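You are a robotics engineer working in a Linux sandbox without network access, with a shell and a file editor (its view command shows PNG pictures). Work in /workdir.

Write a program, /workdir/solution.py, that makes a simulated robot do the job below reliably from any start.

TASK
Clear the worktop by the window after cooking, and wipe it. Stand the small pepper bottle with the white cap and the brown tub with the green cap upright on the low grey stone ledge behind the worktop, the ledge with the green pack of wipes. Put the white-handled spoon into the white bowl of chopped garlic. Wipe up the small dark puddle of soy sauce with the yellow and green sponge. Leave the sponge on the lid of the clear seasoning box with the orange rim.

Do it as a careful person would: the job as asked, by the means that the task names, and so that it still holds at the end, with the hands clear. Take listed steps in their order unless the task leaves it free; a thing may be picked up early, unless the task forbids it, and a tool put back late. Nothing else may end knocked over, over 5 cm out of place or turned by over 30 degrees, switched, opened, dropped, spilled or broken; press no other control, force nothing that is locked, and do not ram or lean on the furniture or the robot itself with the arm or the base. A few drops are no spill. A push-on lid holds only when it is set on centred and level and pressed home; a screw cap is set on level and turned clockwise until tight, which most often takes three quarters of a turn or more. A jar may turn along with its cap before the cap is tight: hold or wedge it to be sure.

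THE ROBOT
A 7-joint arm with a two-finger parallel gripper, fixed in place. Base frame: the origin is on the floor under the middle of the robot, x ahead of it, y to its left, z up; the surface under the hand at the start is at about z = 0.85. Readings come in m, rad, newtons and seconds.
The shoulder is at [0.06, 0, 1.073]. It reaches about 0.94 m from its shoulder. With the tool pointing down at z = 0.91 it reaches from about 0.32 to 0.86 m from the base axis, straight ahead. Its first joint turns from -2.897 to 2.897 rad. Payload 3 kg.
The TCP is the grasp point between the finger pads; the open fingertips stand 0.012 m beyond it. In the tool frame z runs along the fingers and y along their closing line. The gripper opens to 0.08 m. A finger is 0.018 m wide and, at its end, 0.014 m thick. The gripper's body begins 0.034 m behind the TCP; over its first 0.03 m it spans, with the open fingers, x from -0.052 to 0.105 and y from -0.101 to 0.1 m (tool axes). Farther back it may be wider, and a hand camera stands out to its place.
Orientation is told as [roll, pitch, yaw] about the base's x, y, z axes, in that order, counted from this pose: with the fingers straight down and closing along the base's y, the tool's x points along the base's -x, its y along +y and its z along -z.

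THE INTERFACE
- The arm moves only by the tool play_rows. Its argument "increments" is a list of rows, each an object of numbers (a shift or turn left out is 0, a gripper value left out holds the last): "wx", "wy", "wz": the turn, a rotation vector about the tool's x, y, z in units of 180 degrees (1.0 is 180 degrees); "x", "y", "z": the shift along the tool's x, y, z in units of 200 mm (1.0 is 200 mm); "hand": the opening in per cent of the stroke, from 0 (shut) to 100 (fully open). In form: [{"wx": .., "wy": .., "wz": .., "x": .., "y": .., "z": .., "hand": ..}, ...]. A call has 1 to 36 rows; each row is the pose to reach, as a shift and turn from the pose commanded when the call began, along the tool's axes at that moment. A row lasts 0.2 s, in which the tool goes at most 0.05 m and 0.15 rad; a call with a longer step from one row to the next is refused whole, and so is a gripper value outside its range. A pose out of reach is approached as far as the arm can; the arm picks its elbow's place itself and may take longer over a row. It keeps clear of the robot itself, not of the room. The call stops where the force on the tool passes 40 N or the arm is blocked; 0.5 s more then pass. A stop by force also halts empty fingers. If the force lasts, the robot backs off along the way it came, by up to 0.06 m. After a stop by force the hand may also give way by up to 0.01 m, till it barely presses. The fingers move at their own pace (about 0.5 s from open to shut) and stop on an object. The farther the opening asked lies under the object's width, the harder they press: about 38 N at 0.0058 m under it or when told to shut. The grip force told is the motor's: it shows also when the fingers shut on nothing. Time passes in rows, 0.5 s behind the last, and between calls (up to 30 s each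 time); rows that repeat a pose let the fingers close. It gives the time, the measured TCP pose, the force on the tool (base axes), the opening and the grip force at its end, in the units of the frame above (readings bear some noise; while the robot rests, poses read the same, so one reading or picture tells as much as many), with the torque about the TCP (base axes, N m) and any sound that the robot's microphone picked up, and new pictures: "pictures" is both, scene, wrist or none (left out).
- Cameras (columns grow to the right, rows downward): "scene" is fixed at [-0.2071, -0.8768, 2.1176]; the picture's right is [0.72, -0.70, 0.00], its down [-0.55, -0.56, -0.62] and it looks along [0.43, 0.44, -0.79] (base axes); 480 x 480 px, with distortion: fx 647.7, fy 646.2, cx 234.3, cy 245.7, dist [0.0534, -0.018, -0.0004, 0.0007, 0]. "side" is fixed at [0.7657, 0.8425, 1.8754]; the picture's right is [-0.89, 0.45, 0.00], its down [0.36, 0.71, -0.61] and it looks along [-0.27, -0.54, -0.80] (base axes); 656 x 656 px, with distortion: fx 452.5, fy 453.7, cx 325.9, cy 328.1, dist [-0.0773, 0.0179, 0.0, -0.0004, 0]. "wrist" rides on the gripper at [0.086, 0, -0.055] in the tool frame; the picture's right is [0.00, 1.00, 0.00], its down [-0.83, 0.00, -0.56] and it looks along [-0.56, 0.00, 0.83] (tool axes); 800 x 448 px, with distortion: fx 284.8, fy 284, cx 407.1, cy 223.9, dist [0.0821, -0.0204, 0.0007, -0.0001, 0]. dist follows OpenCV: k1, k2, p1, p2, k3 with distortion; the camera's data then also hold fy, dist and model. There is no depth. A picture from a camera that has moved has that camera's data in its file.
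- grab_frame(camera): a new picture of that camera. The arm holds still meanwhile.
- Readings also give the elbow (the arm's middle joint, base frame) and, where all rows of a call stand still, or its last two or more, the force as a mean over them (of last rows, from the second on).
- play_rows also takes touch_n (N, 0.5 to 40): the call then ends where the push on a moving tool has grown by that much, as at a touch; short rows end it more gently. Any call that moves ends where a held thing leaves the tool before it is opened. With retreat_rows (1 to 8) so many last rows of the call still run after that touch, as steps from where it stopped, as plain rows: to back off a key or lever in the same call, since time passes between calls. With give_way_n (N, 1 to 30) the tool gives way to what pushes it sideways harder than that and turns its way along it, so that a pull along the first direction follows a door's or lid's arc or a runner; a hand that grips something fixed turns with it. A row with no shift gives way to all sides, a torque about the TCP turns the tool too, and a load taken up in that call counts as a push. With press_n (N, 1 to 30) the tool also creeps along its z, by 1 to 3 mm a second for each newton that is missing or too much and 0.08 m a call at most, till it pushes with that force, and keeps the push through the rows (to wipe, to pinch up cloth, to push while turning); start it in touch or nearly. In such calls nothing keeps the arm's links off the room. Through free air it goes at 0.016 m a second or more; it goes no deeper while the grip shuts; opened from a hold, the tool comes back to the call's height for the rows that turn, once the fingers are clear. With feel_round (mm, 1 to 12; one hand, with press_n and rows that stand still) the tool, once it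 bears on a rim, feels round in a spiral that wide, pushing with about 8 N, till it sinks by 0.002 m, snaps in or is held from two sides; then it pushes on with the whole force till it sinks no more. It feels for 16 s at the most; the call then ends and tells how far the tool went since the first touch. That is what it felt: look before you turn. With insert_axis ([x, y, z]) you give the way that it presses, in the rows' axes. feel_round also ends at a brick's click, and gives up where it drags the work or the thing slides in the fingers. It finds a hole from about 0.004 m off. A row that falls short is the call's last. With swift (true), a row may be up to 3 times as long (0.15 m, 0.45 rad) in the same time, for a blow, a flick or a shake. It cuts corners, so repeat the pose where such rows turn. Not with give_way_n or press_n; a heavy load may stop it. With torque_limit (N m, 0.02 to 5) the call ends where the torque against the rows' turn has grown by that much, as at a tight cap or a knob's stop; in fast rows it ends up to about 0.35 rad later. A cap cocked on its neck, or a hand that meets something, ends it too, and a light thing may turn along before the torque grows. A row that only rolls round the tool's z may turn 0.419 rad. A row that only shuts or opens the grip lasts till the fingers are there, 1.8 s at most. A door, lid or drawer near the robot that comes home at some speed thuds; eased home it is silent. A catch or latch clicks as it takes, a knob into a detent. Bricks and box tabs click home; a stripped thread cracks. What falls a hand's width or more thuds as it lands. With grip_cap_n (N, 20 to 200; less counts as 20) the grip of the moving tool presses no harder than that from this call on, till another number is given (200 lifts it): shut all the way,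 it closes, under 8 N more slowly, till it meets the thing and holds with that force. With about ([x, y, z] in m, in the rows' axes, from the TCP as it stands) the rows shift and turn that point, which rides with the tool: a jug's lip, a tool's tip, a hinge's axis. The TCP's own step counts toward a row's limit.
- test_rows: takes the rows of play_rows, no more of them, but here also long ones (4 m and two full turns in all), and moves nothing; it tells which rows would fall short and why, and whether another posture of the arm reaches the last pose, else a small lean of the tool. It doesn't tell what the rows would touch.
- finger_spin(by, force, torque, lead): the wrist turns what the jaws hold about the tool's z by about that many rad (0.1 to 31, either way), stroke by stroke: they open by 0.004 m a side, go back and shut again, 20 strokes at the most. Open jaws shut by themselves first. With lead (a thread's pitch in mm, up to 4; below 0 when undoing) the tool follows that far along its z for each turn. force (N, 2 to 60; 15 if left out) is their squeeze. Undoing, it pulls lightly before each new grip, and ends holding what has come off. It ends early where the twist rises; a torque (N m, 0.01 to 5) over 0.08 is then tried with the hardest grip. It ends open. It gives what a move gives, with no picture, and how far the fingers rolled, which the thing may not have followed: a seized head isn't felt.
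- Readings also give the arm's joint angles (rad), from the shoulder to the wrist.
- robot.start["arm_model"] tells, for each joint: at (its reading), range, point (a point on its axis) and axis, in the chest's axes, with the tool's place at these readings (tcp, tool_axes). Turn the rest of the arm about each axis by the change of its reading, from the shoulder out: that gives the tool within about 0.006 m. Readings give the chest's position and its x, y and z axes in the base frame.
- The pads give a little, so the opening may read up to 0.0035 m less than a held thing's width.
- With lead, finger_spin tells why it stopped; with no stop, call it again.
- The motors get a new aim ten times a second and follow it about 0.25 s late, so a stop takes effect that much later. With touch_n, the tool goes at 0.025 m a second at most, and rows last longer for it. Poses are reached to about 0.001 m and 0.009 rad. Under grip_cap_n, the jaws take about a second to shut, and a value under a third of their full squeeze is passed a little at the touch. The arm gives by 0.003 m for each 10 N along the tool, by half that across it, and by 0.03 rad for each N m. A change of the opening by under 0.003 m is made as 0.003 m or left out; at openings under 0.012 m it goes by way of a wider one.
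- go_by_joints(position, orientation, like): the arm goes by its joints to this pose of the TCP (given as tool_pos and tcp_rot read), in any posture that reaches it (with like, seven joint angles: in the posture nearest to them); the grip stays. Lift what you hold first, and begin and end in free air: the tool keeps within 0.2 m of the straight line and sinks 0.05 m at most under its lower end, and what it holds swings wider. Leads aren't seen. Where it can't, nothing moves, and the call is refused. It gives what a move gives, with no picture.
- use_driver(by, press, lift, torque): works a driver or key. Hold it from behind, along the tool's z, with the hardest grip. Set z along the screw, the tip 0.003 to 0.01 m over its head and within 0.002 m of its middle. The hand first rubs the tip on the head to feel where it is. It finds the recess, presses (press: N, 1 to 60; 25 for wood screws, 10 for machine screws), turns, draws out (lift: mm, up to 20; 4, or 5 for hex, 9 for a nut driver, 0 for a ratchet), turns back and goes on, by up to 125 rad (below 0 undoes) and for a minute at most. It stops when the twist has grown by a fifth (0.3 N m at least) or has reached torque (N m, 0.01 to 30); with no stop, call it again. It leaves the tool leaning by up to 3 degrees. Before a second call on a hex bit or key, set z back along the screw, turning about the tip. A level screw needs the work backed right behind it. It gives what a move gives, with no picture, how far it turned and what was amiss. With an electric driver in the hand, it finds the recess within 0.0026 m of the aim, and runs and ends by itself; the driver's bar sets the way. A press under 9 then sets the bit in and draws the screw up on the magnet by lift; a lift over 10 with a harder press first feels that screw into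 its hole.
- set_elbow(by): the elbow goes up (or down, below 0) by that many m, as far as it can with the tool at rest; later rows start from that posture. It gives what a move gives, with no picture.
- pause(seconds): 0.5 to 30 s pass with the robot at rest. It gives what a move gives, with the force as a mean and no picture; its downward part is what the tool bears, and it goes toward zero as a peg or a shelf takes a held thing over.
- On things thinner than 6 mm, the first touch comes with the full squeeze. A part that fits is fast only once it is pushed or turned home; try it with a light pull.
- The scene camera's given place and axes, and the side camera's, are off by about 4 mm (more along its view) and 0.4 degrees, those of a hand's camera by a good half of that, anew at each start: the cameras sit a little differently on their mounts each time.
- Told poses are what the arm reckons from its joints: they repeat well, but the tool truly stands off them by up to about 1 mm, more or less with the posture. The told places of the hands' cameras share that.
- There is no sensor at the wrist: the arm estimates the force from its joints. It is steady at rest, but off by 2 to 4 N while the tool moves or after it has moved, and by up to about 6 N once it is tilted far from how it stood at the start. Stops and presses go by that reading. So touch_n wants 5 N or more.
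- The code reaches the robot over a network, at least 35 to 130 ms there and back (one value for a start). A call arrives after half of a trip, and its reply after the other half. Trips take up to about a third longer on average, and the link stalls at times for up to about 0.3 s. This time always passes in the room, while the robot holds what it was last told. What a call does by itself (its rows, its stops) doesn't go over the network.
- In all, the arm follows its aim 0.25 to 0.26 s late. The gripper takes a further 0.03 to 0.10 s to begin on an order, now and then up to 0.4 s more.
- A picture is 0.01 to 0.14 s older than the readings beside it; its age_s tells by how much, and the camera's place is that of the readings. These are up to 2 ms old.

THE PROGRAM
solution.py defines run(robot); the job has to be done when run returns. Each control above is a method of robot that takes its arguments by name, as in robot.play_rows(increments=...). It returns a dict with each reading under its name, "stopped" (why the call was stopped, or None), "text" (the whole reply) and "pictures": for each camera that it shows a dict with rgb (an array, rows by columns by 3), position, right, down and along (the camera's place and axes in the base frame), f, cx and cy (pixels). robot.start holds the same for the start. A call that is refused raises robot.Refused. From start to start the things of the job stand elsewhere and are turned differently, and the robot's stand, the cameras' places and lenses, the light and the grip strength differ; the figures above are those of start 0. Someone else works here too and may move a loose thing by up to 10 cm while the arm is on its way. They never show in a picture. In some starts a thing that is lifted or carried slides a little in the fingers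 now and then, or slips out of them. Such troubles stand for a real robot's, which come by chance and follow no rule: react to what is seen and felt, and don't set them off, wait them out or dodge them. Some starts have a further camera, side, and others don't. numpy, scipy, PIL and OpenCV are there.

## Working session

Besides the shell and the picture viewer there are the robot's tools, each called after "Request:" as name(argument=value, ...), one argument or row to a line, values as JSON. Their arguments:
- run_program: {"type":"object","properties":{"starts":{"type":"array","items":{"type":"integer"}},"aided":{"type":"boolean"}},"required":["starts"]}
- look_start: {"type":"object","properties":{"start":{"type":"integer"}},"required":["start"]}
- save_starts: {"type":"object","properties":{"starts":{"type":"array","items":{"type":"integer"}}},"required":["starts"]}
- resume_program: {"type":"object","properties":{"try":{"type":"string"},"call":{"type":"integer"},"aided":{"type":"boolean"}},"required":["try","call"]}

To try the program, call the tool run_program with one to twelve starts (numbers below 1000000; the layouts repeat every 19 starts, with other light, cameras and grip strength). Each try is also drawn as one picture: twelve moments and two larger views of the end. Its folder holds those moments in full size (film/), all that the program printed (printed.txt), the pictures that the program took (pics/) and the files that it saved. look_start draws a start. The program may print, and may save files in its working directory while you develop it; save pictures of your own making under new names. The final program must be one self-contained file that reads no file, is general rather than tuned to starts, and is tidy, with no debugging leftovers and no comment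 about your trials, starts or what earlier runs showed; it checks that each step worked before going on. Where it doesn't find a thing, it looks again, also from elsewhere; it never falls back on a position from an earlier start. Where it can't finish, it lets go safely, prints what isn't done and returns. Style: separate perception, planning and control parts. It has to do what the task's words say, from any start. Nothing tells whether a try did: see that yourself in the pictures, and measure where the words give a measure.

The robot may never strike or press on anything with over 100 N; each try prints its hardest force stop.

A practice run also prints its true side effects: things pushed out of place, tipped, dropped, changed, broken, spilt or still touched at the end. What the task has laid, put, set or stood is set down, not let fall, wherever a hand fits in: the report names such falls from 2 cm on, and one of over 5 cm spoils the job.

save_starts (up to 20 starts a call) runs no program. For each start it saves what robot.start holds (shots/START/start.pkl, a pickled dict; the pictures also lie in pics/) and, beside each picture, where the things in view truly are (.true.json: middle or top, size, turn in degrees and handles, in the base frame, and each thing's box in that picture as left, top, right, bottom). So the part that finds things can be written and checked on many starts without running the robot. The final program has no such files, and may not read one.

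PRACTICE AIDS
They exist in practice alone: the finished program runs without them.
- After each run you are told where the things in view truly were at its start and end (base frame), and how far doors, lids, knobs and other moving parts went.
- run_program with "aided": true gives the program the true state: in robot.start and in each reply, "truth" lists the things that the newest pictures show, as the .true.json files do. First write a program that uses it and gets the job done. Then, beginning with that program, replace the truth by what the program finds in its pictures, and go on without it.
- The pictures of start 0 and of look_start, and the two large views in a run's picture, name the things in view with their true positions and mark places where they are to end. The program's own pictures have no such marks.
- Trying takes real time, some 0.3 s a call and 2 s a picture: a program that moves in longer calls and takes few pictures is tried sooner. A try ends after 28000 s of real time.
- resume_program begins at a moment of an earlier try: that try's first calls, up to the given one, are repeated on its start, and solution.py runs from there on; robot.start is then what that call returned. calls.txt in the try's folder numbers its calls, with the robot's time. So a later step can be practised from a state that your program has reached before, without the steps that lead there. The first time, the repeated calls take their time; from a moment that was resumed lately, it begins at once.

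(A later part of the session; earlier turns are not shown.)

Request:
run_program(
  starts=[45,40,41,42,43,47,49,51],
  aided=true,
)

```text
start 45: the program ran to its end; ended at 187 s after 122 calls; force stops 0; side effects: spoon was dropped, not set down; sponge was laid on the spill, not wiped over it; white-handled spoon was let fall 12 cm into its place; picture: runs/018_start45/film.png
truly, at the start (base frame, m): white pepper bottle middle [0.392, 0.314, 0.903], turned -46.0 degrees; stone ledge top [0.325, 0.721, 0.885], turned -45.0 degrees; chicken powder tub middle [0.118, 0.472, 0.895], turned -103.0 degrees; white-handled spoon middle [0.264, 0.354, 0.94], turned -8.0 degrees; white bowl middle [0.36, 0.156, 0.884], turned -45.0 degrees; sponge middle [0.707, -0.151, 0.866]; seasoning box top top [0.268, 0.348, 0.932], turned -45.0 degrees; seasoning box lid middle [0.268, 0.348, 0.93], turned to -0.0 degrees (shut 0.0, open 105.0); seasoning box clasp middle [0.337, 0.418, 0.935], turned to 88.0 degrees (shut 0.0, open 90.0); lid middle [0.118, 0.472, 0.935], turned -103.0 degrees; lid middle [0.438, 0.415, 0.973], turned -45.0 degrees; wipes pack lid middle [0.301, 0.578, 0.951], turned to -0.0 degrees (shut 0.0, open 150.0); lid middle [0.392, 0.314, 0.951], turned -46.0 degrees; wipes lid frame middle [0.3, 0.579, 0.947], turned -45.0 degrees; stock cup middle [0.273, 0.395, 0.889], turned -45.0 degrees; pepper cup middle [0.217, 0.339, 0.889], turned -45.0 degrees
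truly, at the end (base frame, m): white pepper bottle middle [0.558, 0.47, 0.938], turned -75.0 degrees; stone ledge top [0.325, 0.721, 0.885], turned -45.0 degrees; chicken powder tub middle [0.118, 0.472, 0.895], turned -103.0 degrees; white-handled spoon middle [0.326, 0.18, 0.914], turned -29.0 degrees; white bowl middle [0.36, 0.156, 0.884], turned -45.0 degrees; sponge middle [0.707, -0.151, 0.866]; seasoning box top top [0.268, 0.348, 0.932], turned -45.0 degrees; seasoning box lid middle [0.268, 0.348, 0.93], turned to -0.0 degrees (shut 0.0, open 105.0); salt cup middle [0.261, 0.295, 0.889], turned -45.0 degrees; little plastic spoon middle [0.265, 0.344, 0.886], turned -97.0 degrees; sugar cup middle [0.317, 0.351, 0.889], turned -45.0 degrees; seasoning box middle [0.27, 0.35, 0.889], turned -45.0 degrees; pepper cup middle [0.217, 0.339, 0.889], turned -45.0 degrees; seasoning box clasp middle [0.337, 0.418, 0.935], turned to 88.0 degrees (shut 0.0, open 90.0); stock cup middle [0.273, 0.395, 0.889], turned -45.0 degrees; lid middle [0.438, 0.415, 0.973], turned -45.0 degrees
truly, parts that move: seasoning box lid turns from 0 (shut) to 105 (open) degrees: -0 at the start, -0 to -0 on the way, -0 at the end; seasoning box clasp turns from 0 (shut) to 90 (open) degrees: 88 at the start, 88 to 88 on the way, 88 at the end; wipes pack lid turns from 0 (shut) to 150 (open) degrees: -0 at the start, -0 to -0 on the way, -0 at the end; light switch rocker turns from -7 (shut) to 7 (open) degrees: 7 at the start, 7 to 7 on the way, 7 at the end
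spoon [None]

start 40: the program ran to its end; ended at 194 s after 128 calls; force stops 0; side effects: spoon was dropped, not set down; sponge was laid on the spill, not wiped over it; white-handled spoon was let fall 11 cm into its place; picture: runs/018_start40/film.png
truly, at the start (base frame, m): white pepper bottle middle [0.41, -0.01, 0.903], turned -90.0 degrees; stone ledge top [0.69, 0.33, 0.885], turned -90.0 degrees; chicken powder tub middle [0.344, 0.291, 0.895], turned -39.0 degrees; white-handled spoon middle [0.392, 0.109, 0.94], turned -123.0 degrees; white bowl middle [0.374, -0.167, 0.884], turned 112.0 degrees; sponge middle [0.299, -0.516, 0.866]; seasoning box top top [0.386, 0.106, 0.932], turned -90.0 degrees; seasoning box clasp middle [0.484, 0.106, 0.935], turned to 88.0 degrees (shut 0.0, open 90.0); lid middle [0.554, 0.034, 0.973], turned -90.0 degrees; wipes pack lid middle [0.572, 0.246, 0.951], turned to -0.0 degrees (shut 0.0, open 150.0); wipes lid frame middle [0.572, 0.247, 0.947], turned -90.0 degrees; seasoning box lid middle [0.386, 0.106, 0.93], turned to -0.0 degrees (shut 0.0, open 105.0); lid middle [0.41, -0.01, 0.951], turned -90.0 degrees; kitchen wipes pack middle [0.57, 0.247, 0.915]; five-spice jar middle [0.554, 0.034, 0.933], turned -90.0 degrees; stock cup middle [0.422, 0.136, 0.889], turned -90.0 degrees
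truly, at the end (base frame, m): white pepper bottle middle [0.678, 0.011, 0.938], turned -152.0 degrees; chicken powder tub middle [0.344, 0.291, 0.895], turned -39.0 degrees; white-handled spoon middle [0.395, -0.131, 0.914], turned -119.0 degrees; white bowl middle [0.374, -0.167, 0.884], turned 112.0 degrees; sponge middle [0.299, -0.516, 0.866]; seasoning box top top [0.386, 0.106, 0.932], turned -90.0 degrees; lid middle [0.554, 0.034, 0.973], turned -90.0 degrees; five-spice jar middle [0.554, 0.034, 0.933], turned -90.0 degrees; seasoning box lid middle [0.386, 0.106, 0.93], turned to -0.0 degrees (shut 0.0, open 105.0); seasoning box clasp middle [0.484, 0.106, 0.935], turned to 88.0 degrees (shut 0.0, open 90.0); sugar cup middle [0.422, 0.074, 0.889], turned -90.0 degrees; lid middle [0.632, -0.146, 1.111], turned -125.0 degrees; soy sauce bottle middle [0.632, -0.146, 1.001], turned -125.0 degrees; salt cup middle [0.343, 0.074, 0.889], turned -90.0 degrees; little plastic spoon middle [0.381, 0.106, 0.886], turned -142.0 degrees; seasoning box middle [0.389, 0.106, 0.889], turned -90.0 degrees
truly, parts that move: seasoning box clasp turns from 0 (shut) to 90 (open) degrees: 88 at the start, 88 to 88 on the way, 88 at the end; wipes pack lid turns from 0 (shut) to 150 (open) degrees: -0 at the start, -0 to -0 on the way, -0 at the end; seasoning box lid turns from 0 (shut) to 105 (open) degrees: -0 at the start, -0 to -0 on the way, -0 at the end; light switch rocker turns from -7 (shut) to 7 (open) degrees: 7 at the start, 7 to 7 on the way, 7 at the end
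spoon [None]

start 41: the program ran to its end; ended at 223 s after 145 calls; force stops 0; side effects: spoon was dropped, not set down; sponge was laid on the spill, not wiped over it; white-handled spoon was let fall 18 cm into its place; picture: runs/018_start41/film.png
truly, at the start (base frame, m): white pepper bottle middle [0.439, -0.069, 0.903], turned 156.0 degrees; stone ledge top [0.74, 0.28, 0.885], turned -90.0 degrees; chicken powder tub middle [0.366, 0.221, 0.895], turned 114.0 degrees; white-handled spoon middle [0.471, 0.124, 0.934], turned 78.0 degrees; white bowl middle [0.449, -0.221, 0.884], turned -14.0 degrees; sponge middle [0.377, -0.623, 0.866]; seasoning box top top [0.436, 0.056, 0.932], turned -90.0 degrees; lid middle [0.366, 0.221, 0.935], turned 114.0 degrees; wipes pack lid middle [0.622, 0.196, 0.95], turned to -0.0 degrees (shut 0.0, open 150.0); wipes lid frame middle [0.622, 0.197, 0.947], turned -90.0 degrees; seasoning box lid middle [0.436, 0.056, 0.93], turned to -0.0 degrees (shut 0.0, open 105.0); kitchen wipes pack middle [0.62, 0.197, 0.915]; seasoning box clasp middle [0.534, 0.056, 0.935], turned to 88.0 degrees (shut 0.0, open 90.0); pepper cup middle [0.393, 0.086, 0.889], turned -90.0 degrees; stock cup middle [0.472, 0.086, 0.889], turned -90.0 degrees; little plastic spoon middle [0.431, 0.056, 0.886], turned -142.0 degrees
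truly, at the end (base frame, m): white pepper bottle middle [0.707, -0.042, 0.938], turned 115.0 degrees; stone ledge top [0.74, 0.28, 0.885], turned -90.0 degrees; chicken powder tub middle [0.366, 0.221, 0.895], turned 114.0 degrees; white-handled spoon middle [0.465, -0.048, 0.857], turned 33.0 degrees; white bowl middle [0.449, -0.221, 0.884], turned -14.0 degrees; sponge middle [0.377, -0.623, 0.866]; seasoning box top top [0.436, 0.056, 0.932], turned -90.0 degrees; lid middle [0.604, -0.017, 0.973], turned -90.0 degrees; lid middle [0.682, -0.196, 1.111], turned -125.0 degrees; seasoning box lid middle [0.436, 0.056, 0.93], turned to -0.0 degrees (shut 0.0, open 105.0); seasoning box clasp middle [0.534, 0.056, 0.935], turned to 87.4 degrees (shut 0.0, open 90.0); salt cup middle [0.393, 0.024, 0.889], turned -90.0 degrees; five-spice jar middle [0.604, -0.017, 0.933], turned -90.0 degrees; sugar cup middle [0.472, 0.023, 0.889], turned -90.0 degrees; little plastic spoon middle [0.431, 0.055, 0.885], turned -144.0 degrees; seasoning box middle [0.439, 0.056, 0.889], turned -90.0 degrees
truly, parts that move: wipes pack lid turns from 0 (shut) to 150 (open) degrees: -0 at the start, -0 to -0 on the way, -0 at the end; seasoning box lid turns from 0 (shut) to 105 (open) degrees: -0 at the start, -0 to -0 on the way, -0 at the end; seasoning box clasp turns from 0 (shut) to 90 (open) degrees: 88 at the start, 87.4 to 88 on the way, 87.4 at the end; light switch rocker turns from -7 (shut) to 7 (open) degrees: 7 at the start, 7 to 7 on the way, 7 at the end
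spoon [Setback('there is no room for the hand')]

start 42: the program ran to its end; ended at 218 s after 146 calls; force stops 0; side effects: spoon was dropped, not set down; sponge was laid on the spill, not wiped over it; white-handled spoon was let fall 18 cm into its place; picture: runs/018_start42/film.png
truly, at the start (base frame, m): white pepper bottle middle [0.267, 0.25, 0.903], turned 176.0 degrees; stone ledge top [0.255, 0.721, 0.885], turned -45.0 degrees; chicken powder tub middle [0.001, 0.462, 0.895], turned 2.0 degrees; white-handled spoon middle [0.197, 0.386, 0.939], turned 62.0 degrees; white bowl middle [0.369, 0.127, 0.884], turned 15.0 degrees; sponge middle [0.583, -0.165, 0.866]; seasoning box top top [0.198, 0.348, 0.932], turned -45.0 degrees; lid middle [0.368, 0.415, 0.973], turned -45.0 degrees; lid middle [0.55, 0.344, 1.111], turned -80.0 degrees; lid middle [0.267, 0.25, 0.951], turned 176.0 degrees; five-spice jar middle [0.368, 0.415, 0.933], turned -45.0 degrees; seasoning box clasp middle [0.267, 0.418, 0.935], turned to 88.0 degrees (shut 0.0, open 90.0); seasoning box lid middle [0.198, 0.348, 0.93], turned to -0.0 degrees (shut 0.0, open 105.0); soy sauce bottle middle [0.55, 0.344, 1.001], turned -80.0 degrees; sugar cup middle [0.246, 0.351, 0.889], turned -45.0 degrees; stock cup middle [0.202, 0.395, 0.889], turned -45.0 degrees
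truly, at the end (base frame, m): white pepper bottle middle [0.458, 0.471, 0.938], turned 133.0 degrees; stone ledge top [0.255, 0.721, 0.885], turned -45.0 degrees; chicken powder tub middle [0.001, 0.462, 0.895], turned 2.0 degrees; white-handled spoon middle [0.321, 0.25, 0.857], turned 35.0 degrees; white bowl middle [0.369, 0.127, 0.884], turned 15.0 degrees; sponge middle [0.583, -0.165, 0.866]; seasoning box top top [0.198, 0.348, 0.932], turned -45.0 degrees; lid middle [0.55, 0.344, 1.111], turned -80.0 degrees; lid middle [0.368, 0.415, 0.973], turned -45.0 degrees; seasoning box lid middle [0.198, 0.348, 0.93], turned to -0.0 degrees (shut 0.0, open 105.0); seasoning box clasp middle [0.267, 0.418, 0.935], turned to 88.0 degrees (shut 0.0, open 90.0); salt cup middle [0.19, 0.295, 0.889], turned -45.0 degrees; five-spice jar middle [0.368, 0.415, 0.933], turned -45.0 degrees; sugar cup middle [0.246, 0.351, 0.889], turned -45.0 degrees; soy sauce bottle middle [0.55, 0.344, 1.001], turned -80.0 degrees; little plastic spoon middle [0.195, 0.344, 0.886], turned -97.0 degrees
truly, parts that move: seasoning box clasp turns from 0 (shut) to 90 (open) degrees: 88 at the start, 88 to 88 on the way, 88 at the end; seasoning box lid turns from 0 (shut) to 105 (open) degrees: -0 at the start, -0 to -0 on the way, -0 at the end; light switch rocker turns from -7 (shut) to 7 (open) degrees: 7 at the start, 7 to 7 on the way, 7 at the end; wipes pack lid turns from 0 (shut) to 150 (open) degrees: -0 at the start, -0 to -0 on the way, -0 at the end
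spoon [Setback('there is no room for the hand')]

start 43: the program ran to its end; ended at 228 s after 150 calls; force stops 0; side effects: spoon was dropped, not set down; sponge was laid on the spill, not wiped over it; white-handled spoon was let fall 18 cm into its place; picture: runs/018_start43/film.png
truly, at the start (base frame, m): white pepper bottle middle [0.362, 0.277, 0.903], turned 49.0 degrees; stone ledge top [0.325, 0.721, 0.885], turned -45.0 degrees; chicken powder tub middle [0.155, 0.446, 0.895], turned -41.0 degrees; white-handled spoon middle [0.26, 0.365, 0.94], turned 79.0 degrees; white bowl middle [0.461, 0.154, 0.884], turned 13.0 degrees; sponge middle [0.624, -0.111, 0.866]; seasoning box top top [0.268, 0.348, 0.932], turned -45.0 degrees; wipes pack lid middle [0.301, 0.578, 0.951], turned to -0.0 degrees (shut 0.0, open 150.0); lid middle [0.155, 0.446, 0.935], turned -41.0 degrees; wipes lid frame middle [0.3, 0.579, 0.947], turned -45.0 degrees; kitchen wipes pack middle [0.299, 0.578, 0.915]; seasoning box clasp middle [0.337, 0.418, 0.935], turned to 88.0 degrees (shut 0.0, open 90.0); seasoning box lid middle [0.268, 0.348, 0.93], turned to -0.0 degrees (shut 0.0, open 105.0); lid middle [0.438, 0.415, 0.973], turned -45.0 degrees; stock cup middle [0.273, 0.395, 0.889], turned -45.0 degrees; pepper cup middle [0.217, 0.339, 0.889], turned -45.0 degrees
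truly, at the end (base frame, m): white pepper bottle middle [0.531, 0.466, 0.938], turned -8.0 degrees; chicken powder tub middle [0.155, 0.446, 0.895], turned -41.0 degrees; white-handled spoon middle [0.367, 0.286, 0.86], turned 86.0 degrees; white bowl middle [0.461, 0.154, 0.884], turned 13.0 degrees; sponge middle [0.624, -0.111, 0.866]; seasoning box top top [0.268, 0.348, 0.932], turned -45.0 degrees; lid middle [0.438, 0.415, 0.973], turned -45.0 degrees; lid middle [0.621, 0.344, 1.111], turned -80.0 degrees; seasoning box lid middle [0.268, 0.348, 0.93], turned to -0.0 degrees (shut 0.0, open 105.0); seasoning box clasp middle [0.337, 0.418, 0.935], turned to 87.4 degrees (shut 0.0, open 90.0); salt cup middle [0.261, 0.295, 0.889], turned -45.0 degrees; five-spice jar middle [0.438, 0.415, 0.933], turned -45.0 degrees; sugar cup middle [0.317, 0.351, 0.889], turned -45.0 degrees; little plastic spoon middle [0.265, 0.344, 0.885], turned -98.0 degrees; soy sauce bottle middle [0.621, 0.344, 1.001], turned -80.0 degrees; seasoning box middle [0.27, 0.35, 0.889], turned -45.0 degrees
truly, parts that move: wipes pack lid turns from 0 (shut) to 150 (open) degrees: -0 at the start, -0 to -0 on the way, -0 at the end; seasoning box clasp turns from 0 (shut) to 90 (open) degrees: 88 at the start, 87.4 to 88 on the way, 87.4 at the end; seasoning box lid turns from 0 (shut) to 105 (open) degrees: -0 at the start, -0 to -0 on the way, -0 at the end; light switch rocker turns from -7 (shut) to 7 (open) degrees: 7 at the start, 7 to 7 on the way, 7 at the end
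spoon [Setback('there is no room for the hand')]

start 47: the program ran to its end; ended at 220 s after 143 calls; force stops 0; side effects: spoon was dropped, not set down; sponge was laid on the spill, not wiped over it; white-handled spoon was let fall 19 cm into its place; picture: runs/018_start47/film.png
truly, at the start (base frame, m): white pepper bottle middle [0.389, 0.301, 0.903], turned -133.0 degrees; chicken powder tub middle [0.147, 0.427, 0.895], turned 96.0 degrees; white-handled spoon middle [0.233, 0.362, 0.94], turned 24.0 degrees; white bowl middle [0.416, 0.143, 0.884], turned 33.0 degrees; sponge middle [0.663, -0.196, 0.866]; seasoning box top top [0.268, 0.348, 0.932], turned -45.0 degrees; lid middle [0.621, 0.344, 1.111], turned -80.0 degrees; soy sauce bottle middle [0.621, 0.344, 1.001], turned -80.0 degrees; lid middle [0.389, 0.301, 0.951], turned -133.0 degrees; light switch rocker middle [0.676, 0.244, 0.967], turned to 7.0 degrees (shut -7.0, open 7.0); lid middle [0.438, 0.415, 0.973], turned -45.0 degrees; five-spice jar middle [0.438, 0.415, 0.933], turned -45.0 degrees; starch bag middle [0.684, 0.158, 0.934], turned -42.0 degrees; seasoning box clasp middle [0.338, 0.418, 0.935], turned to 88.0 degrees (shut 0.0, open 90.0); seasoning box lid middle [0.268, 0.348, 0.93], turned to -0.0 degrees (shut 0.0, open 105.0); crumpled tissue middle [0.63, 0.089, 0.872], its own corners [[0.615, 0.059, 0.854], [0.636, 0.08, 0.853], [0.662, 0.128, 0.851], [0.609, 0.113, 0.864]], 26% lying open
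truly, at the end (base frame, m): white pepper bottle middle [0.489, 0.513, 0.938], turned -131.0 degrees; chicken powder tub middle [0.147, 0.427, 0.895], turned 96.0 degrees; white-handled spoon middle [0.37, 0.264, 0.857], turned 26.0 degrees; white bowl middle [0.416, 0.143, 0.884], turned 33.0 degrees; sponge middle [0.663, -0.196, 0.866]; seasoning box top top [0.268, 0.348, 0.932], turned -45.0 degrees; lid middle [0.438, 0.415, 0.973], turned -45.0 degrees; seasoning box lid middle [0.268, 0.348, 0.93], turned to -0.0 degrees (shut 0.0, open 105.0); lid middle [0.621, 0.344, 1.111], turned -80.0 degrees; seasoning box clasp middle [0.338, 0.418, 0.935], turned to 88.0 degrees (shut 0.0, open 90.0); salt cup middle [0.261, 0.295, 0.889], turned -45.0 degrees; sugar cup middle [0.317, 0.351, 0.889], turned -45.0 degrees; five-spice jar middle [0.438, 0.415, 0.933], turned -45.0 degrees; little plastic spoon middle [0.265, 0.344, 0.886], turned -97.0 degrees; seasoning box middle [0.27, 0.35, 0.889], turned -45.0 degrees; soy sauce bottle middle [0.621, 0.344, 1.001], turned -80.0 degrees
truly, parts that move: light switch rocker turns from -7 (shut) to 7 (open) degrees: 7 at the start, 7 to 7 on the way, 7 at the end; seasoning box clasp turns from 0 (shut) to 90 (open) degrees: 88 at the start, 88 to 88 on the way, 88 at the end; seasoning box lid turns from 0 (shut) to 105 (open) degrees: -0 at the start, -0 to -0 on the way, -0 at the end; wipes pack lid turns from 0 (shut) to 150 (open) degrees: -0 at the start, -0 to -0 on the way, -0 at the end
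spoon [Setback('there is no room for the hand')]

start 49: the program ran to its end; ended at 221 s after 142 calls; force stops 0; side effects: spoon was dropped, not set down; sponge was laid on the spill, not wiped over it; white-handled spoon was let fall 20 cm into its place; picture: runs/018_start49/film.png
truly, at the start (base frame, m): white pepper bottle middle [0.369, 0.293, 0.903], turned -47.0 degrees; stone ledge top [0.325, 0.721, 0.885], turned -45.0 degrees; chicken powder tub middle [0.138, 0.484, 0.895], turned 41.0 degrees; white-handled spoon middle [0.247, 0.351, 0.94], turned 1.0 degrees; white bowl middle [0.442, 0.144, 0.884], turned -41.0 degrees; sponge middle [0.699, -0.217, 0.866]; seasoning box top top [0.268, 0.348, 0.932], turned -45.0 degrees; lid middle [0.369, 0.293, 0.951], turned -47.0 degrees; lid middle [0.438, 0.415, 0.973], turned -45.0 degrees; lid middle [0.621, 0.344, 1.111], turned -80.0 degrees; seasoning box clasp middle [0.337, 0.418, 0.935], turned to 88.0 degrees (shut 0.0, open 90.0); seasoning box lid middle [0.268, 0.348, 0.93], turned to -0.0 degrees (shut 0.0, open 105.0); five-spice jar middle [0.438, 0.415, 0.933], turned -45.0 degrees; sugar cup middle [0.317, 0.351, 0.889], turned -45.0 degrees; soy sauce bottle middle [0.621, 0.344, 1.001], turned -80.0 degrees; salt cup middle [0.261, 0.295, 0.889], turned -45.0 degrees
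truly, at the end (base frame, m): white pepper bottle middle [0.546, 0.457, 0.938], turned -98.0 degrees; stone ledge top [0.325, 0.721, 0.885], turned -45.0 degrees; chicken powder tub middle [0.138, 0.484, 0.895], turned 41.0 degrees; white-handled spoon middle [0.39, 0.266, 0.857], turned 22.0 degrees; white bowl middle [0.442, 0.144, 0.884], turned -41.0 degrees; sponge middle [0.699, -0.217, 0.866]; seasoning box top top [0.268, 0.348, 0.932], turned -45.0 degrees; lid middle [0.621, 0.344, 1.111], turned -80.0 degrees; lid middle [0.438, 0.415, 0.973], turned -45.0 degrees; seasoning box lid middle [0.268, 0.348, 0.93], turned to -0.0 degrees (shut 0.0, open 105.0); seasoning box clasp middle [0.337, 0.418, 0.935], turned to 88.0 degrees (shut 0.0, open 90.0); salt cup middle [0.261, 0.295, 0.889], turned -45.0 degrees; five-spice jar middle [0.438, 0.415, 0.933], turned -45.0 degrees; sugar cup middle [0.317, 0.351, 0.889], turned -45.0 degrees; soy sauce bottle middle [0.621, 0.344, 1.001], turned -80.0 degrees; little plastic spoon middle [0.265, 0.344, 0.886], turned -97.0 degrees
truly, parts that move: seasoning box clasp turns from 0 (shut) to 90 (open) degrees: 88 at the start, 88 to 88 on the way, 88 at the end; seasoning box lid turns from 0 (shut) to 105 (open) degrees: -0 at the start, -0 to -0 on the way, -0 at the end; light switch rocker turns from -7 (shut) to 7 (open) degrees: 7 at the start, 7 to 7 on the way, 7 at the end; wipes pack lid turns from 0 (shut) to 150 (open) degrees: -0 at the start, -0 to -0 on the way, -0 at the end
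spoon [Setback('there is no room for the hand')]

start 51: the program ran to its end; ended at 229 s after 150 calls; force stops 0; side effects: spoon was dropped, not set down; sponge was laid on the spill, not wiped over it; white-handled spoon was let fall 18 cm into its place; picture: runs/018_start51/film.png
truly, at the start (base frame, m): white pepper bottle middle [0.344, 0.332, 0.903], turned -142.0 degrees; stone ledge top [0.325, 0.792, 0.885], turned -45.0 degrees; chicken powder tub middle [0.126, 0.467, 0.895], turned -110.0 degrees; white-handled spoon middle [0.247, 0.422, 0.94], turned 71.0 degrees; white bowl middle [0.434, 0.206, 0.884], turned 7.0 degrees; sponge middle [0.743, -0.117, 0.866]; seasoning box top top [0.268, 0.419, 0.932], turned -45.0 degrees; lid middle [0.621, 0.414, 1.111], turned -80.0 degrees; light switch rocker middle [0.676, 0.314, 0.967], turned to 7.0 degrees (shut -7.0, open 7.0); crumpled tissue middle [0.63, 0.16, 0.872], its own corners [[0.615, 0.13, 0.854], [0.636, 0.151, 0.853], [0.662, 0.199, 0.851], [0.609, 0.184, 0.864]], 26% lying open; starch bag middle [0.684, 0.229, 0.934], turned -42.0 degrees; lid middle [0.344, 0.332, 0.951], turned -142.0 degrees; soy sauce bottle middle [0.621, 0.414, 1.001], turned -80.0 degrees; lid middle [0.894, -0.025, 1.117], turned -45.0 degrees; lid middle [0.438, 0.486, 0.973], turned -45.0 degrees; noodle packet middle [0.785, 0.049, 0.866], turned -37.0 degrees
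truly, at the end (base frame, m): white pepper bottle middle [0.574, 0.525, 0.938], turned 162.0 degrees; stone ledge top [0.325, 0.792, 0.885], turned -45.0 degrees; chicken powder tub middle [0.126, 0.467, 0.895], turned -110.0 degrees; white-handled spoon middle [0.34, 0.341, 0.857], turned 22.0 degrees; white bowl middle [0.434, 0.206, 0.884], turned 7.0 degrees; sponge middle [0.743, -0.117, 0.866]; seasoning box top top [0.268, 0.419, 0.932], turned -45.0 degrees; seasoning box lid middle [0.268, 0.419, 0.93], turned to -0.0 degrees (shut 0.0, open 105.0); lid middle [0.438, 0.486, 0.973], turned -45.0 degrees; salt cup middle [0.261, 0.365, 0.889], turned -45.0 degrees; seasoning box clasp middle [0.338, 0.488, 0.935], turned to 88.0 degrees (shut 0.0, open 90.0); lid middle [0.621, 0.414, 1.111], turned -80.0 degrees; sugar cup middle [0.317, 0.421, 0.889], turned -45.0 degrees; little plastic spoon middle [0.265, 0.415, 0.886], turned -97.0 degrees; seasoning box middle [0.27, 0.421, 0.889], turned -45.0 degrees; five-spice jar middle [0.438, 0.486, 0.933], turned -45.0 degrees
truly, parts that move: light switch rocker turns from -7 (shut) to 7 (open) degrees: 7 at the start, 7 to 7 on the way, 7 at the end; seasoning box lid turns from 0 (shut) to 105 (open) degrees: -0 at the start, -0 to -0 on the way, -0 at the end; seasoning box clasp turns from 0 (shut) to 90 (open) degrees: 88 at the start, 88 to 88 on the way, 88 at the end; window handle turns from 0 (shut) to 90 (open) degrees: 0 at the start, 0 to 0 on the way, 0 at the end; wipes pack lid turns from 0 (shut) to 150 (open) degrees: -0 at the start, -0 to -0 on the way, -0 at the end
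spoon [Setback('there is no room for the hand')]
```

```bash
cd /workdir && ls && ls runs && wc -l parts/*.py && cat build.sh
```

```text
__pycache__
aided1.py
armlib.py
build.sh
clean.py
dev.py
droptest.py
dv.py
geo.py
inhand.py
mkdrop.py
mont.py
parts
pics
probe.py
runs
shots
solution.py
st1.py
start0
summ.py
t1.py
t10.py
t11.py
t12.py
t13.py
t14.py
t15.py
t2.py
t3.py
t4.py
t5.py
t6.py
t7.py
t8.py
t9.py
trace.py
v
003_start0
003_start8
004_start0
005_start0
005_start5
006_start1
006_start10
006_start11
006_start2
006_start3
006_start4
006_start6
006_start7
006_start8
006_start9
007_start12
007_start13
007_start14
007_start15
007_start16
007_start17
007_start18
007_start19
007_start21
007_start22
007_start26
007_start29
008_start0
008_start14
008_start26
009_start14
010_start0
010_start2
010_start26
010_start40
010_start41
010_start6
011_start42
011_start43
011_start44
011_start45
011_start46
011_start47
011_start48
011_start49
011_start50
011_start51
011_start52
011_start53
012_start50
013_start48
013_start50
013_start54
013_start55
013_start56
013_start57
014_start0
015_start48
015_start55
015_start58
015_start59
015_start60
015_start61
017_start40
017_start41
017_start42
017_start43
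017_start44
017_start45
017_start46
017_start47
018_start40
018_start41
018_start42
018_start43
018_start45
018_start47
018_start49
018_start51
   59 parts/p0_head.py
   73 parts/p1_view.py
  166 parts/p2_match.py
   64 parts/p3_spoon.py
  123 parts/p4_scene.py
  374 parts/p5_plan.py
  380 parts/p6_control.py
 1239 total
#!/bin/bash
cd /workdir
cat parts/p*.py > clean.py
if [ "$1" = dev ]; then cat clean.py trace.py > solution.py; else cp clean.py solution.py; fi
python -m py_compile solution.py && wc -l clean.py
```

```bash
cd /workdir && cat parts/p0_head.py parts/p1_view.py parts/p2_match.py
```

```text
"""Clear the worktop by the window and wipe it.

The file has three parts. Perception finds things in pictures by their shape, size and colour and
measures the clutter round them by stereo. Planning chooses grasps, places and strokes that keep the
hand clear. Control moves the arm, and checks every step by grip, force and a new picture.
Lengths are in metres and angles in radians, in the robot's base frame.
"""
from contextlib import suppress
from dataclasses import dataclass, replace
from itertools import product, takewhile

import cv2
import numpy as np
from scipy import ndimage
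from scipy.sparse.csgraph import connected_components
from scipy.spatial import cKDTree
from scipy.spatial.transform import Rotation

WORKTOP = 0.85
LEDGE = WORKTOP + 0.035
LID = WORKTOP + 0.082
TALLEST = WORKTOP + 0.28
STEREO_NOISE = 0.008
STEREO_FRINGE = 0.028
CLEAN = 0.055
EVERYWHERE = (np.array([0.1, 0.0]), 0.85)
UP = np.array([0.0, 0.0, 1.0])


def heading(yaw):
    return np.array([np.cos(yaw), np.sin(yaw)])


def bearing(xy):
    return float(np.arctan2(xy[1], xy[0]))


def wrap(angle, period=2 * np.pi):
    return (angle + period / 2) % period - period / 2


def turned(points, yaw):
    c, s = np.cos(yaw), np.sin(yaw)
    return np.asarray(points) @ np.array([[c, s], [-s, c]])


def at_height(xy, z):
    xy = np.asarray(xy, float)[..., :2]
    return np.concatenate([xy, np.broadcast_to(z, xy.shape[:-1])[..., None]], -1)


def ramp(value, zero, one):
    """Goes from 0 to 1 as the value goes from zero to one."""
    return np.clip((value - zero) / (one - zero), 0.0, 1.0)


def tool_axes(yaw, pitch=0.0, roll=0.0):
    return Rotation.from_euler("xyz", [roll, pitch, yaw]).as_matrix() @ np.diag([-1.0, 1.0, -1.0])


# ======================================================================================== perception

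class View:
    """A picture freed of distortion and colour cast, as log brightness, redness and blueness."""

    def __init__(self, picture):
        self.position = np.array(picture["position"], float)
        self.axes = np.array([picture["right"], picture["down"], picture["along"]], float)
        self.lens = np.array([[picture["f"], 0, picture["cx"]],
                              [0, picture.get("fy", picture["f"]), picture["cy"]], [0, 0, 1.0]])
        rgb = np.asarray(picture["rgb"], np.float32)
        self.size = rgb.shape[1::-1]
        distortion = np.array(picture.get("dist", np.zeros(5)), float)
        maps = cv2.initUndistortRectifyMap(self.lens, distortion, None, self.lens, self.size, cv2.CV_32FC1)
        self.seen = cv2.remap(np.ones(rgb.shape[:2], np.uint8), *maps, cv2.INTER_NEAREST)
        r, g, b = cv2.split(np.log(np.maximum(cv2.remap(rgb, *maps, cv2.INTER_CUBIC,
                                                        borderMode=cv2.BORDER_REPLICATE), 0) + 12))
        colour = cv2.merge([(r + g + b) / 3, r - g, b - g])
        sample = colour[::4, ::4][self.seen[::4, ::4] > 0]
        self.colour = colour - np.median(sample[sample[:, 0] >= np.median(sample[:, 0])], axis=0)

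    def project(self, points):
        pixels = (np.asarray(points) - self.position) @ (self.lens @ self.axes).T
        return pixels[..., :2] / np.maximum(pixels[..., 2:], 1e-3)

    def in_line(self, point, z):
        """The point at height z that shows at the same pixel as this one."""
        ray = point - self.position
        return self.position + ray * (z - self.position[2]) / ray[2]

    def hide(self, points):
        """Takes what lies behind the hull of these points out of the picture."""
        ahead = points[(points - self.position) @ self.axes[2] > 0.03]
        hull = cv2.convexHull(self.project(ahead).astype(np.int32))
        cv2.fillConvexPoly(self.seen, hull, 0)

    def sample(self, points):
        """The colour at points given as rows by columns by 3, and whether each is in sight."""
        pixels = self.project(points).astype(np.float32)
        return (cv2.remap(self.colour, pixels, None, cv2.INTER_LINEAR, borderMode=cv2.BORDER_REPLICATE),
                cv2.remap(self.seen, pixels, None, cv2.INTER_NEAREST))

    def warp(self, grid, z):
        """The level plane at height z seen from above, and the weight of each of its cells."""
        plane = np.column_stack([[grid.cell, 0, 0], [0, grid.cell, 0], at_height(grid.corner, z) - self.position])
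        homography = self.lens @ self.axes @ plane
        colour = cv2.warpPerspective(self.colour, homography, grid.size, borderMode=cv2.BORDER_REPLICATE,
                                     flags=cv2.INTER_LINEAR | cv2.WARP_INVERSE_MAP)
        seen = cv2.warpPerspective(self.seen, homography, grid.size, flags=cv2.INTER_NEAREST | cv2.WARP_INVERSE_MAP)
        columns, rows = np.ogrid[:grid.size[0], :grid.size[1]]
        depth = (homography[2, 0] * columns + homography[2, 1] * rows + homography[2, 2]).T
        offset = (plane[0, 2] + grid.cell * columns) ** 2 + (plane[1, 2] + grid.cell * rows) ** 2
        steepness = plane[2, 2] ** 2 / (plane[2, 2] ** 2 + offset.T)
        weight = cv2.erode(seen, np.ones((5, 5), np.uint8)) * (depth > 0.02) * ramp(steepness, 0.15, 0.7)
        return colour, weight.astype(np.float32)


class Grid:
    """A square of cells on a level plane; columns go along x and rows along y."""

    def __init__(self, centre, reach, cell):
        half = int(reach / cell)
        self.cell = cell
        self.size = (2 * half + 1, 2 * half + 1)
        self.corner = np.asarray(centre, float)[:2] - half * cell

    def place(self, row, column):
        return self.corner + self.cell * np.stack([column, row], -1)

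    def index(self, xy):
        return np.moveaxis((np.asarray(xy) - self.corner)[..., ::-1] / self.cell, -1, 0)


def white(light, red, blue):
    return ramp(light, -0.15, 0.2) * ramp(np.hypot(red, blue), 0.22, 0.12)


def cream(light, red, blue):
    return white(light, red, blue) * ramp(blue - red, 0.14, 0.06)


def olive(light, red, blue):
    return ramp(red, 0.0, -0.05) * ramp(red, -0.3, -0.2) * ramp(blue - red, 0.02, -0.05)


def green(light, red, blue):
    return ramp(red, -0.1, -0.22) * ramp(blue, -0.05, -0.15)


def teal(light, red, blue):
    return ramp(red, -0.04, -0.12) * ramp(blue, -0.16, -0.1)


def orange(light, red, blue):
    return ramp(red, 0.06, 0.22) * ramp(red, 0.8, 0.6) * ramp(blue, -0.28, -0.18)


def not_orange(light, red, blue):
    return 1 - orange(light, red, blue)


def garlic(light, red, blue):
    return 0.5 + 1.5 * ramp(blue, -0.1, -0.2) * ramp(light, -0.4, -0.1)


def outline(length, width, corner, count=160):
    """Points evenly spread round a rectangle with rounded corners."""
    angles = (np.arange(64) + 0.5) * np.pi / 32
    rays = np.stack([np.cos(angles), np.sin(angles)], -1)
    points = np.sign(rays) * [length / 2 - corner, width / 2 - corner] + corner * rays
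    points = np.vstack([points, points[:1]])
    way = np.r_[0, np.cumsum(np.linalg.norm(np.diff(points, axis=0), axis=1))]
    steps = np.linspace(0, way[-1], count, endpoint=False)
    return np.stack([np.interp(steps, way, axis) for axis in points.T], -1)


def circle(diameter, count=160):
    return outline(diameter, diameter, diameter / 2, count)


def filled(border):
    return np.concatenate([border * np.sqrt(share) for share in np.linspace(0.05, 0.8, 8)])


@dataclass(frozen=True, eq=False)
class Shape:
    """How the top of a thing looks from above."""
    name: str
    height: float       # of the top over what the thing stands on
    levels: tuple       # what it may stand on
    border: np.ndarray  # where the top's edge runs
    body: np.ndarray    # the outline of the whole thing
    colours: tuple      # pairs of a colour test and the points that should pass it
    period: float       # the turn after which it looks the same; 0 for round things
    least_score: float


PEPPER = Shape("pepper bottle", 0.109, (WORKTOP, LEDGE), circle(0.039), circle(0.06),
               ((cream, filled(circle(0.039))),), 0, 0.38)
TUB = Shape("tub", 0.093, (WORKTOP, LEDGE), circle(0.047), circle(0.056),
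            ((olive, filled(circle(0.047))),), 0, 0.3)
BOWL = Shape("bowl", 0.068, (WORKTOP,), circle(0.157), circle(0.16),
             ((white, circle(0.146)), (garlic, filled(circle(0.13)))), 0, 0.25)
SPONGE = Shape("sponge", 0.032, (WORKTOP, LID), outline(0.09, 0.06, 0.008), outline(0.09, 0.06, 0.008),
               ((green, filled(outline(0.09, 0.06, 0.008))),), np.pi, 0.3)
BOX = Shape("seasoning box", 0.08, (WORKTOP,), outline(0.171, 0.137, 0.042), outline(0.176, 0.141, 0.042),
            ((orange, outline(0.164, 0.13, 0.04)), (not_orange, outline(0.19, 0.156, 0.05))), np.pi, 0.22)
WIPES = Shape("pack of wipes", 0.055, (LEDGE,), outline(0.21, 0.105, 0.01), outline(0.22, 0.11, 0.01),
              ((teal, outline(0.19, 0.085, 0.01)),), np.pi, 0.25)

# The spoon is described from its grasp point on the handle, with x towards its tip.
SPOON_TIP = 0.15
HANDLE = outline(0.091, 0.017, 0.006, 60) + [-0.0145, 0]
HANDLE[:, 1] *= np.interp(HANDLE[:, 0], [-0.025, 0.031], [1, 0.65])
HANDLE_FACE = np.array([(x, y) for x in np.r_[-0.055:-0.03:0.004, 0.01:0.028:0.004] for y in (-0.003, 0, 0.003)])
SCOOP = circle(0.038, 30) * [1.72, 1] + [0.118, 0]
SPOON = Shape("spoon", 0.007, (LID, WORKTOP + BOWL.height, LEDGE, WORKTOP), HANDLE, np.vstack([HANDLE, SCOOP]),
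              ((white, HANDLE_FACE),), 2 * np.pi, 0.4)


@dataclass(frozen=True)
class Sighting:
    point: np.ndarray   # the middle of the top, or the spoon's grasp point
    yaw: float
    score: float
    pitch: float = 0.0  # by which the spoon's tip is lower

    @property
    def xy(self):
        return self.point[:2]

    def place(self, points):
        """Where points of the shape lie."""
        return self.point + Rotation.from_euler("yz", [self.pitch, self.yaw]).apply(at_height(points, 0.0))


def edge_field(colour, cell):
    """The direction of edges as a doubled angle, of length 1 where they are clear and 0 where there are none."""
    smooth = cv2.GaussianBlur(colour, (0, 0), max(0.7, 0.001 / cell))
    dx, dy = (cv2.Sobel(smooth, -1, *order, scale=1 / (8 * cell)) for order in ((1, 0), (0, 1)))
    gains = np.float32([[1, 2, 2]])
    xx, yy, xy = (cv2.transform(product, gains) for product in (dx * dx, dy * dy, dx * dy))
    strength = xx + yy + 12.0 ** 2
    return [(xx - yy) / strength, 2 * xy / strength]


def evidence(views, grid, z, tests):
    """The edges, the doubt and the outcome of each colour test on a level plane, averaged over the views."""
    weights = np.full(grid.size[::-1], 0.1, np.float32)
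    total = np.float32([0, 0] + [0.35] * (1 + len(tests)))[:, None, None] * weights
    for view in views:
        colour, weight = view.warp(grid, z)
        x, y, width, height = cv2.boundingRect((weight > 0).astype(np.uint8))
        if min(width, height) > 2:
            part = np.s_[y:y + height, x:x + width]
            fields = edge_field(colour[part], grid.cell) + [0] + [test(*cv2.split(colour[part])) for test in tests]
            for layer, field in zip(total, fields):
                layer[part] += field * weight[part]
            weights += weight
    return total / weights


def mean_at(field, offsets, cell, factors=1.0):
    """For every cell, the mean of the field at these offsets from it."""
    cells = np.round(offsets / cell).astype(int)
    half = np.abs(cells).max()
    kernel = np.zeros((2 * half + 1, 2 * half + 1), np.float32)
    np.add.at(kernel, (cells[:, 1] + half, cells[:, 0] + half), factors / len(cells))
    return cv2.filter2D(field, -1, kernel, borderType=cv2.BORDER_CONSTANT)


def score_map(fields, shape, cell, yaw, arcs):
    """How well the shape fits at every cell; each of so many arcs of its border has to show as an edge."""
    border = turned(shape.border, yaw)
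    along = np.roll(border, 1, 0) - np.roll(border, -1, 0)
    normal = 2 * np.arctan2(along[:, 0], -along[:, 1])
    score = 1.0
    for points, angles in zip(np.array_split(border, arcs), np.array_split(normal, arcs)):
        edge = sum(mean_at(field, points, cell, factors)
                   for field, factors in zip(fields, (np.cos(angles), np.sin(angles), 1.0)))
        score = score * np.maximum(edge, 0.02) ** (1 / arcs)
    for field, (_, points) in zip(fields[3:], shape.colours):
        score *= np.clip(mean_at(field, turned(points, yaw), cell), 0, 1)
    return score


def best_matches(views, shape, z, centre, reach, cell, yaws, count=1, arcs=1):
    """The places within reach of the centre where the shape fits best, each with its best turn."""
    grid = Grid(centre, reach + np.linalg.norm(shape.border, axis=1).max() + 0.015, cell)
    fields = evidence(views, grid, z, [test for test, _ in shape.colours])
    scores = np.array([score_map(fields, shape, cell, yaw, arcs) for yaw in yaws])
    best = scores.max(axis=0)
    rows, columns = np.nonzero((best == ndimage.maximum_filter(best, 7)) & (best > 0.005))
    places = grid.place(rows, columns)
    order = [i for i in np.argsort(-best[rows, columns]) if np.linalg.norm(places[i] - centre) <= reach]
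    return [Sighting(at_height(places[i], z), yaws[scores[:, rows[i], columns[i]].argmax()], best[rows[i], columns[i]])
            for i in order[:count]]
```

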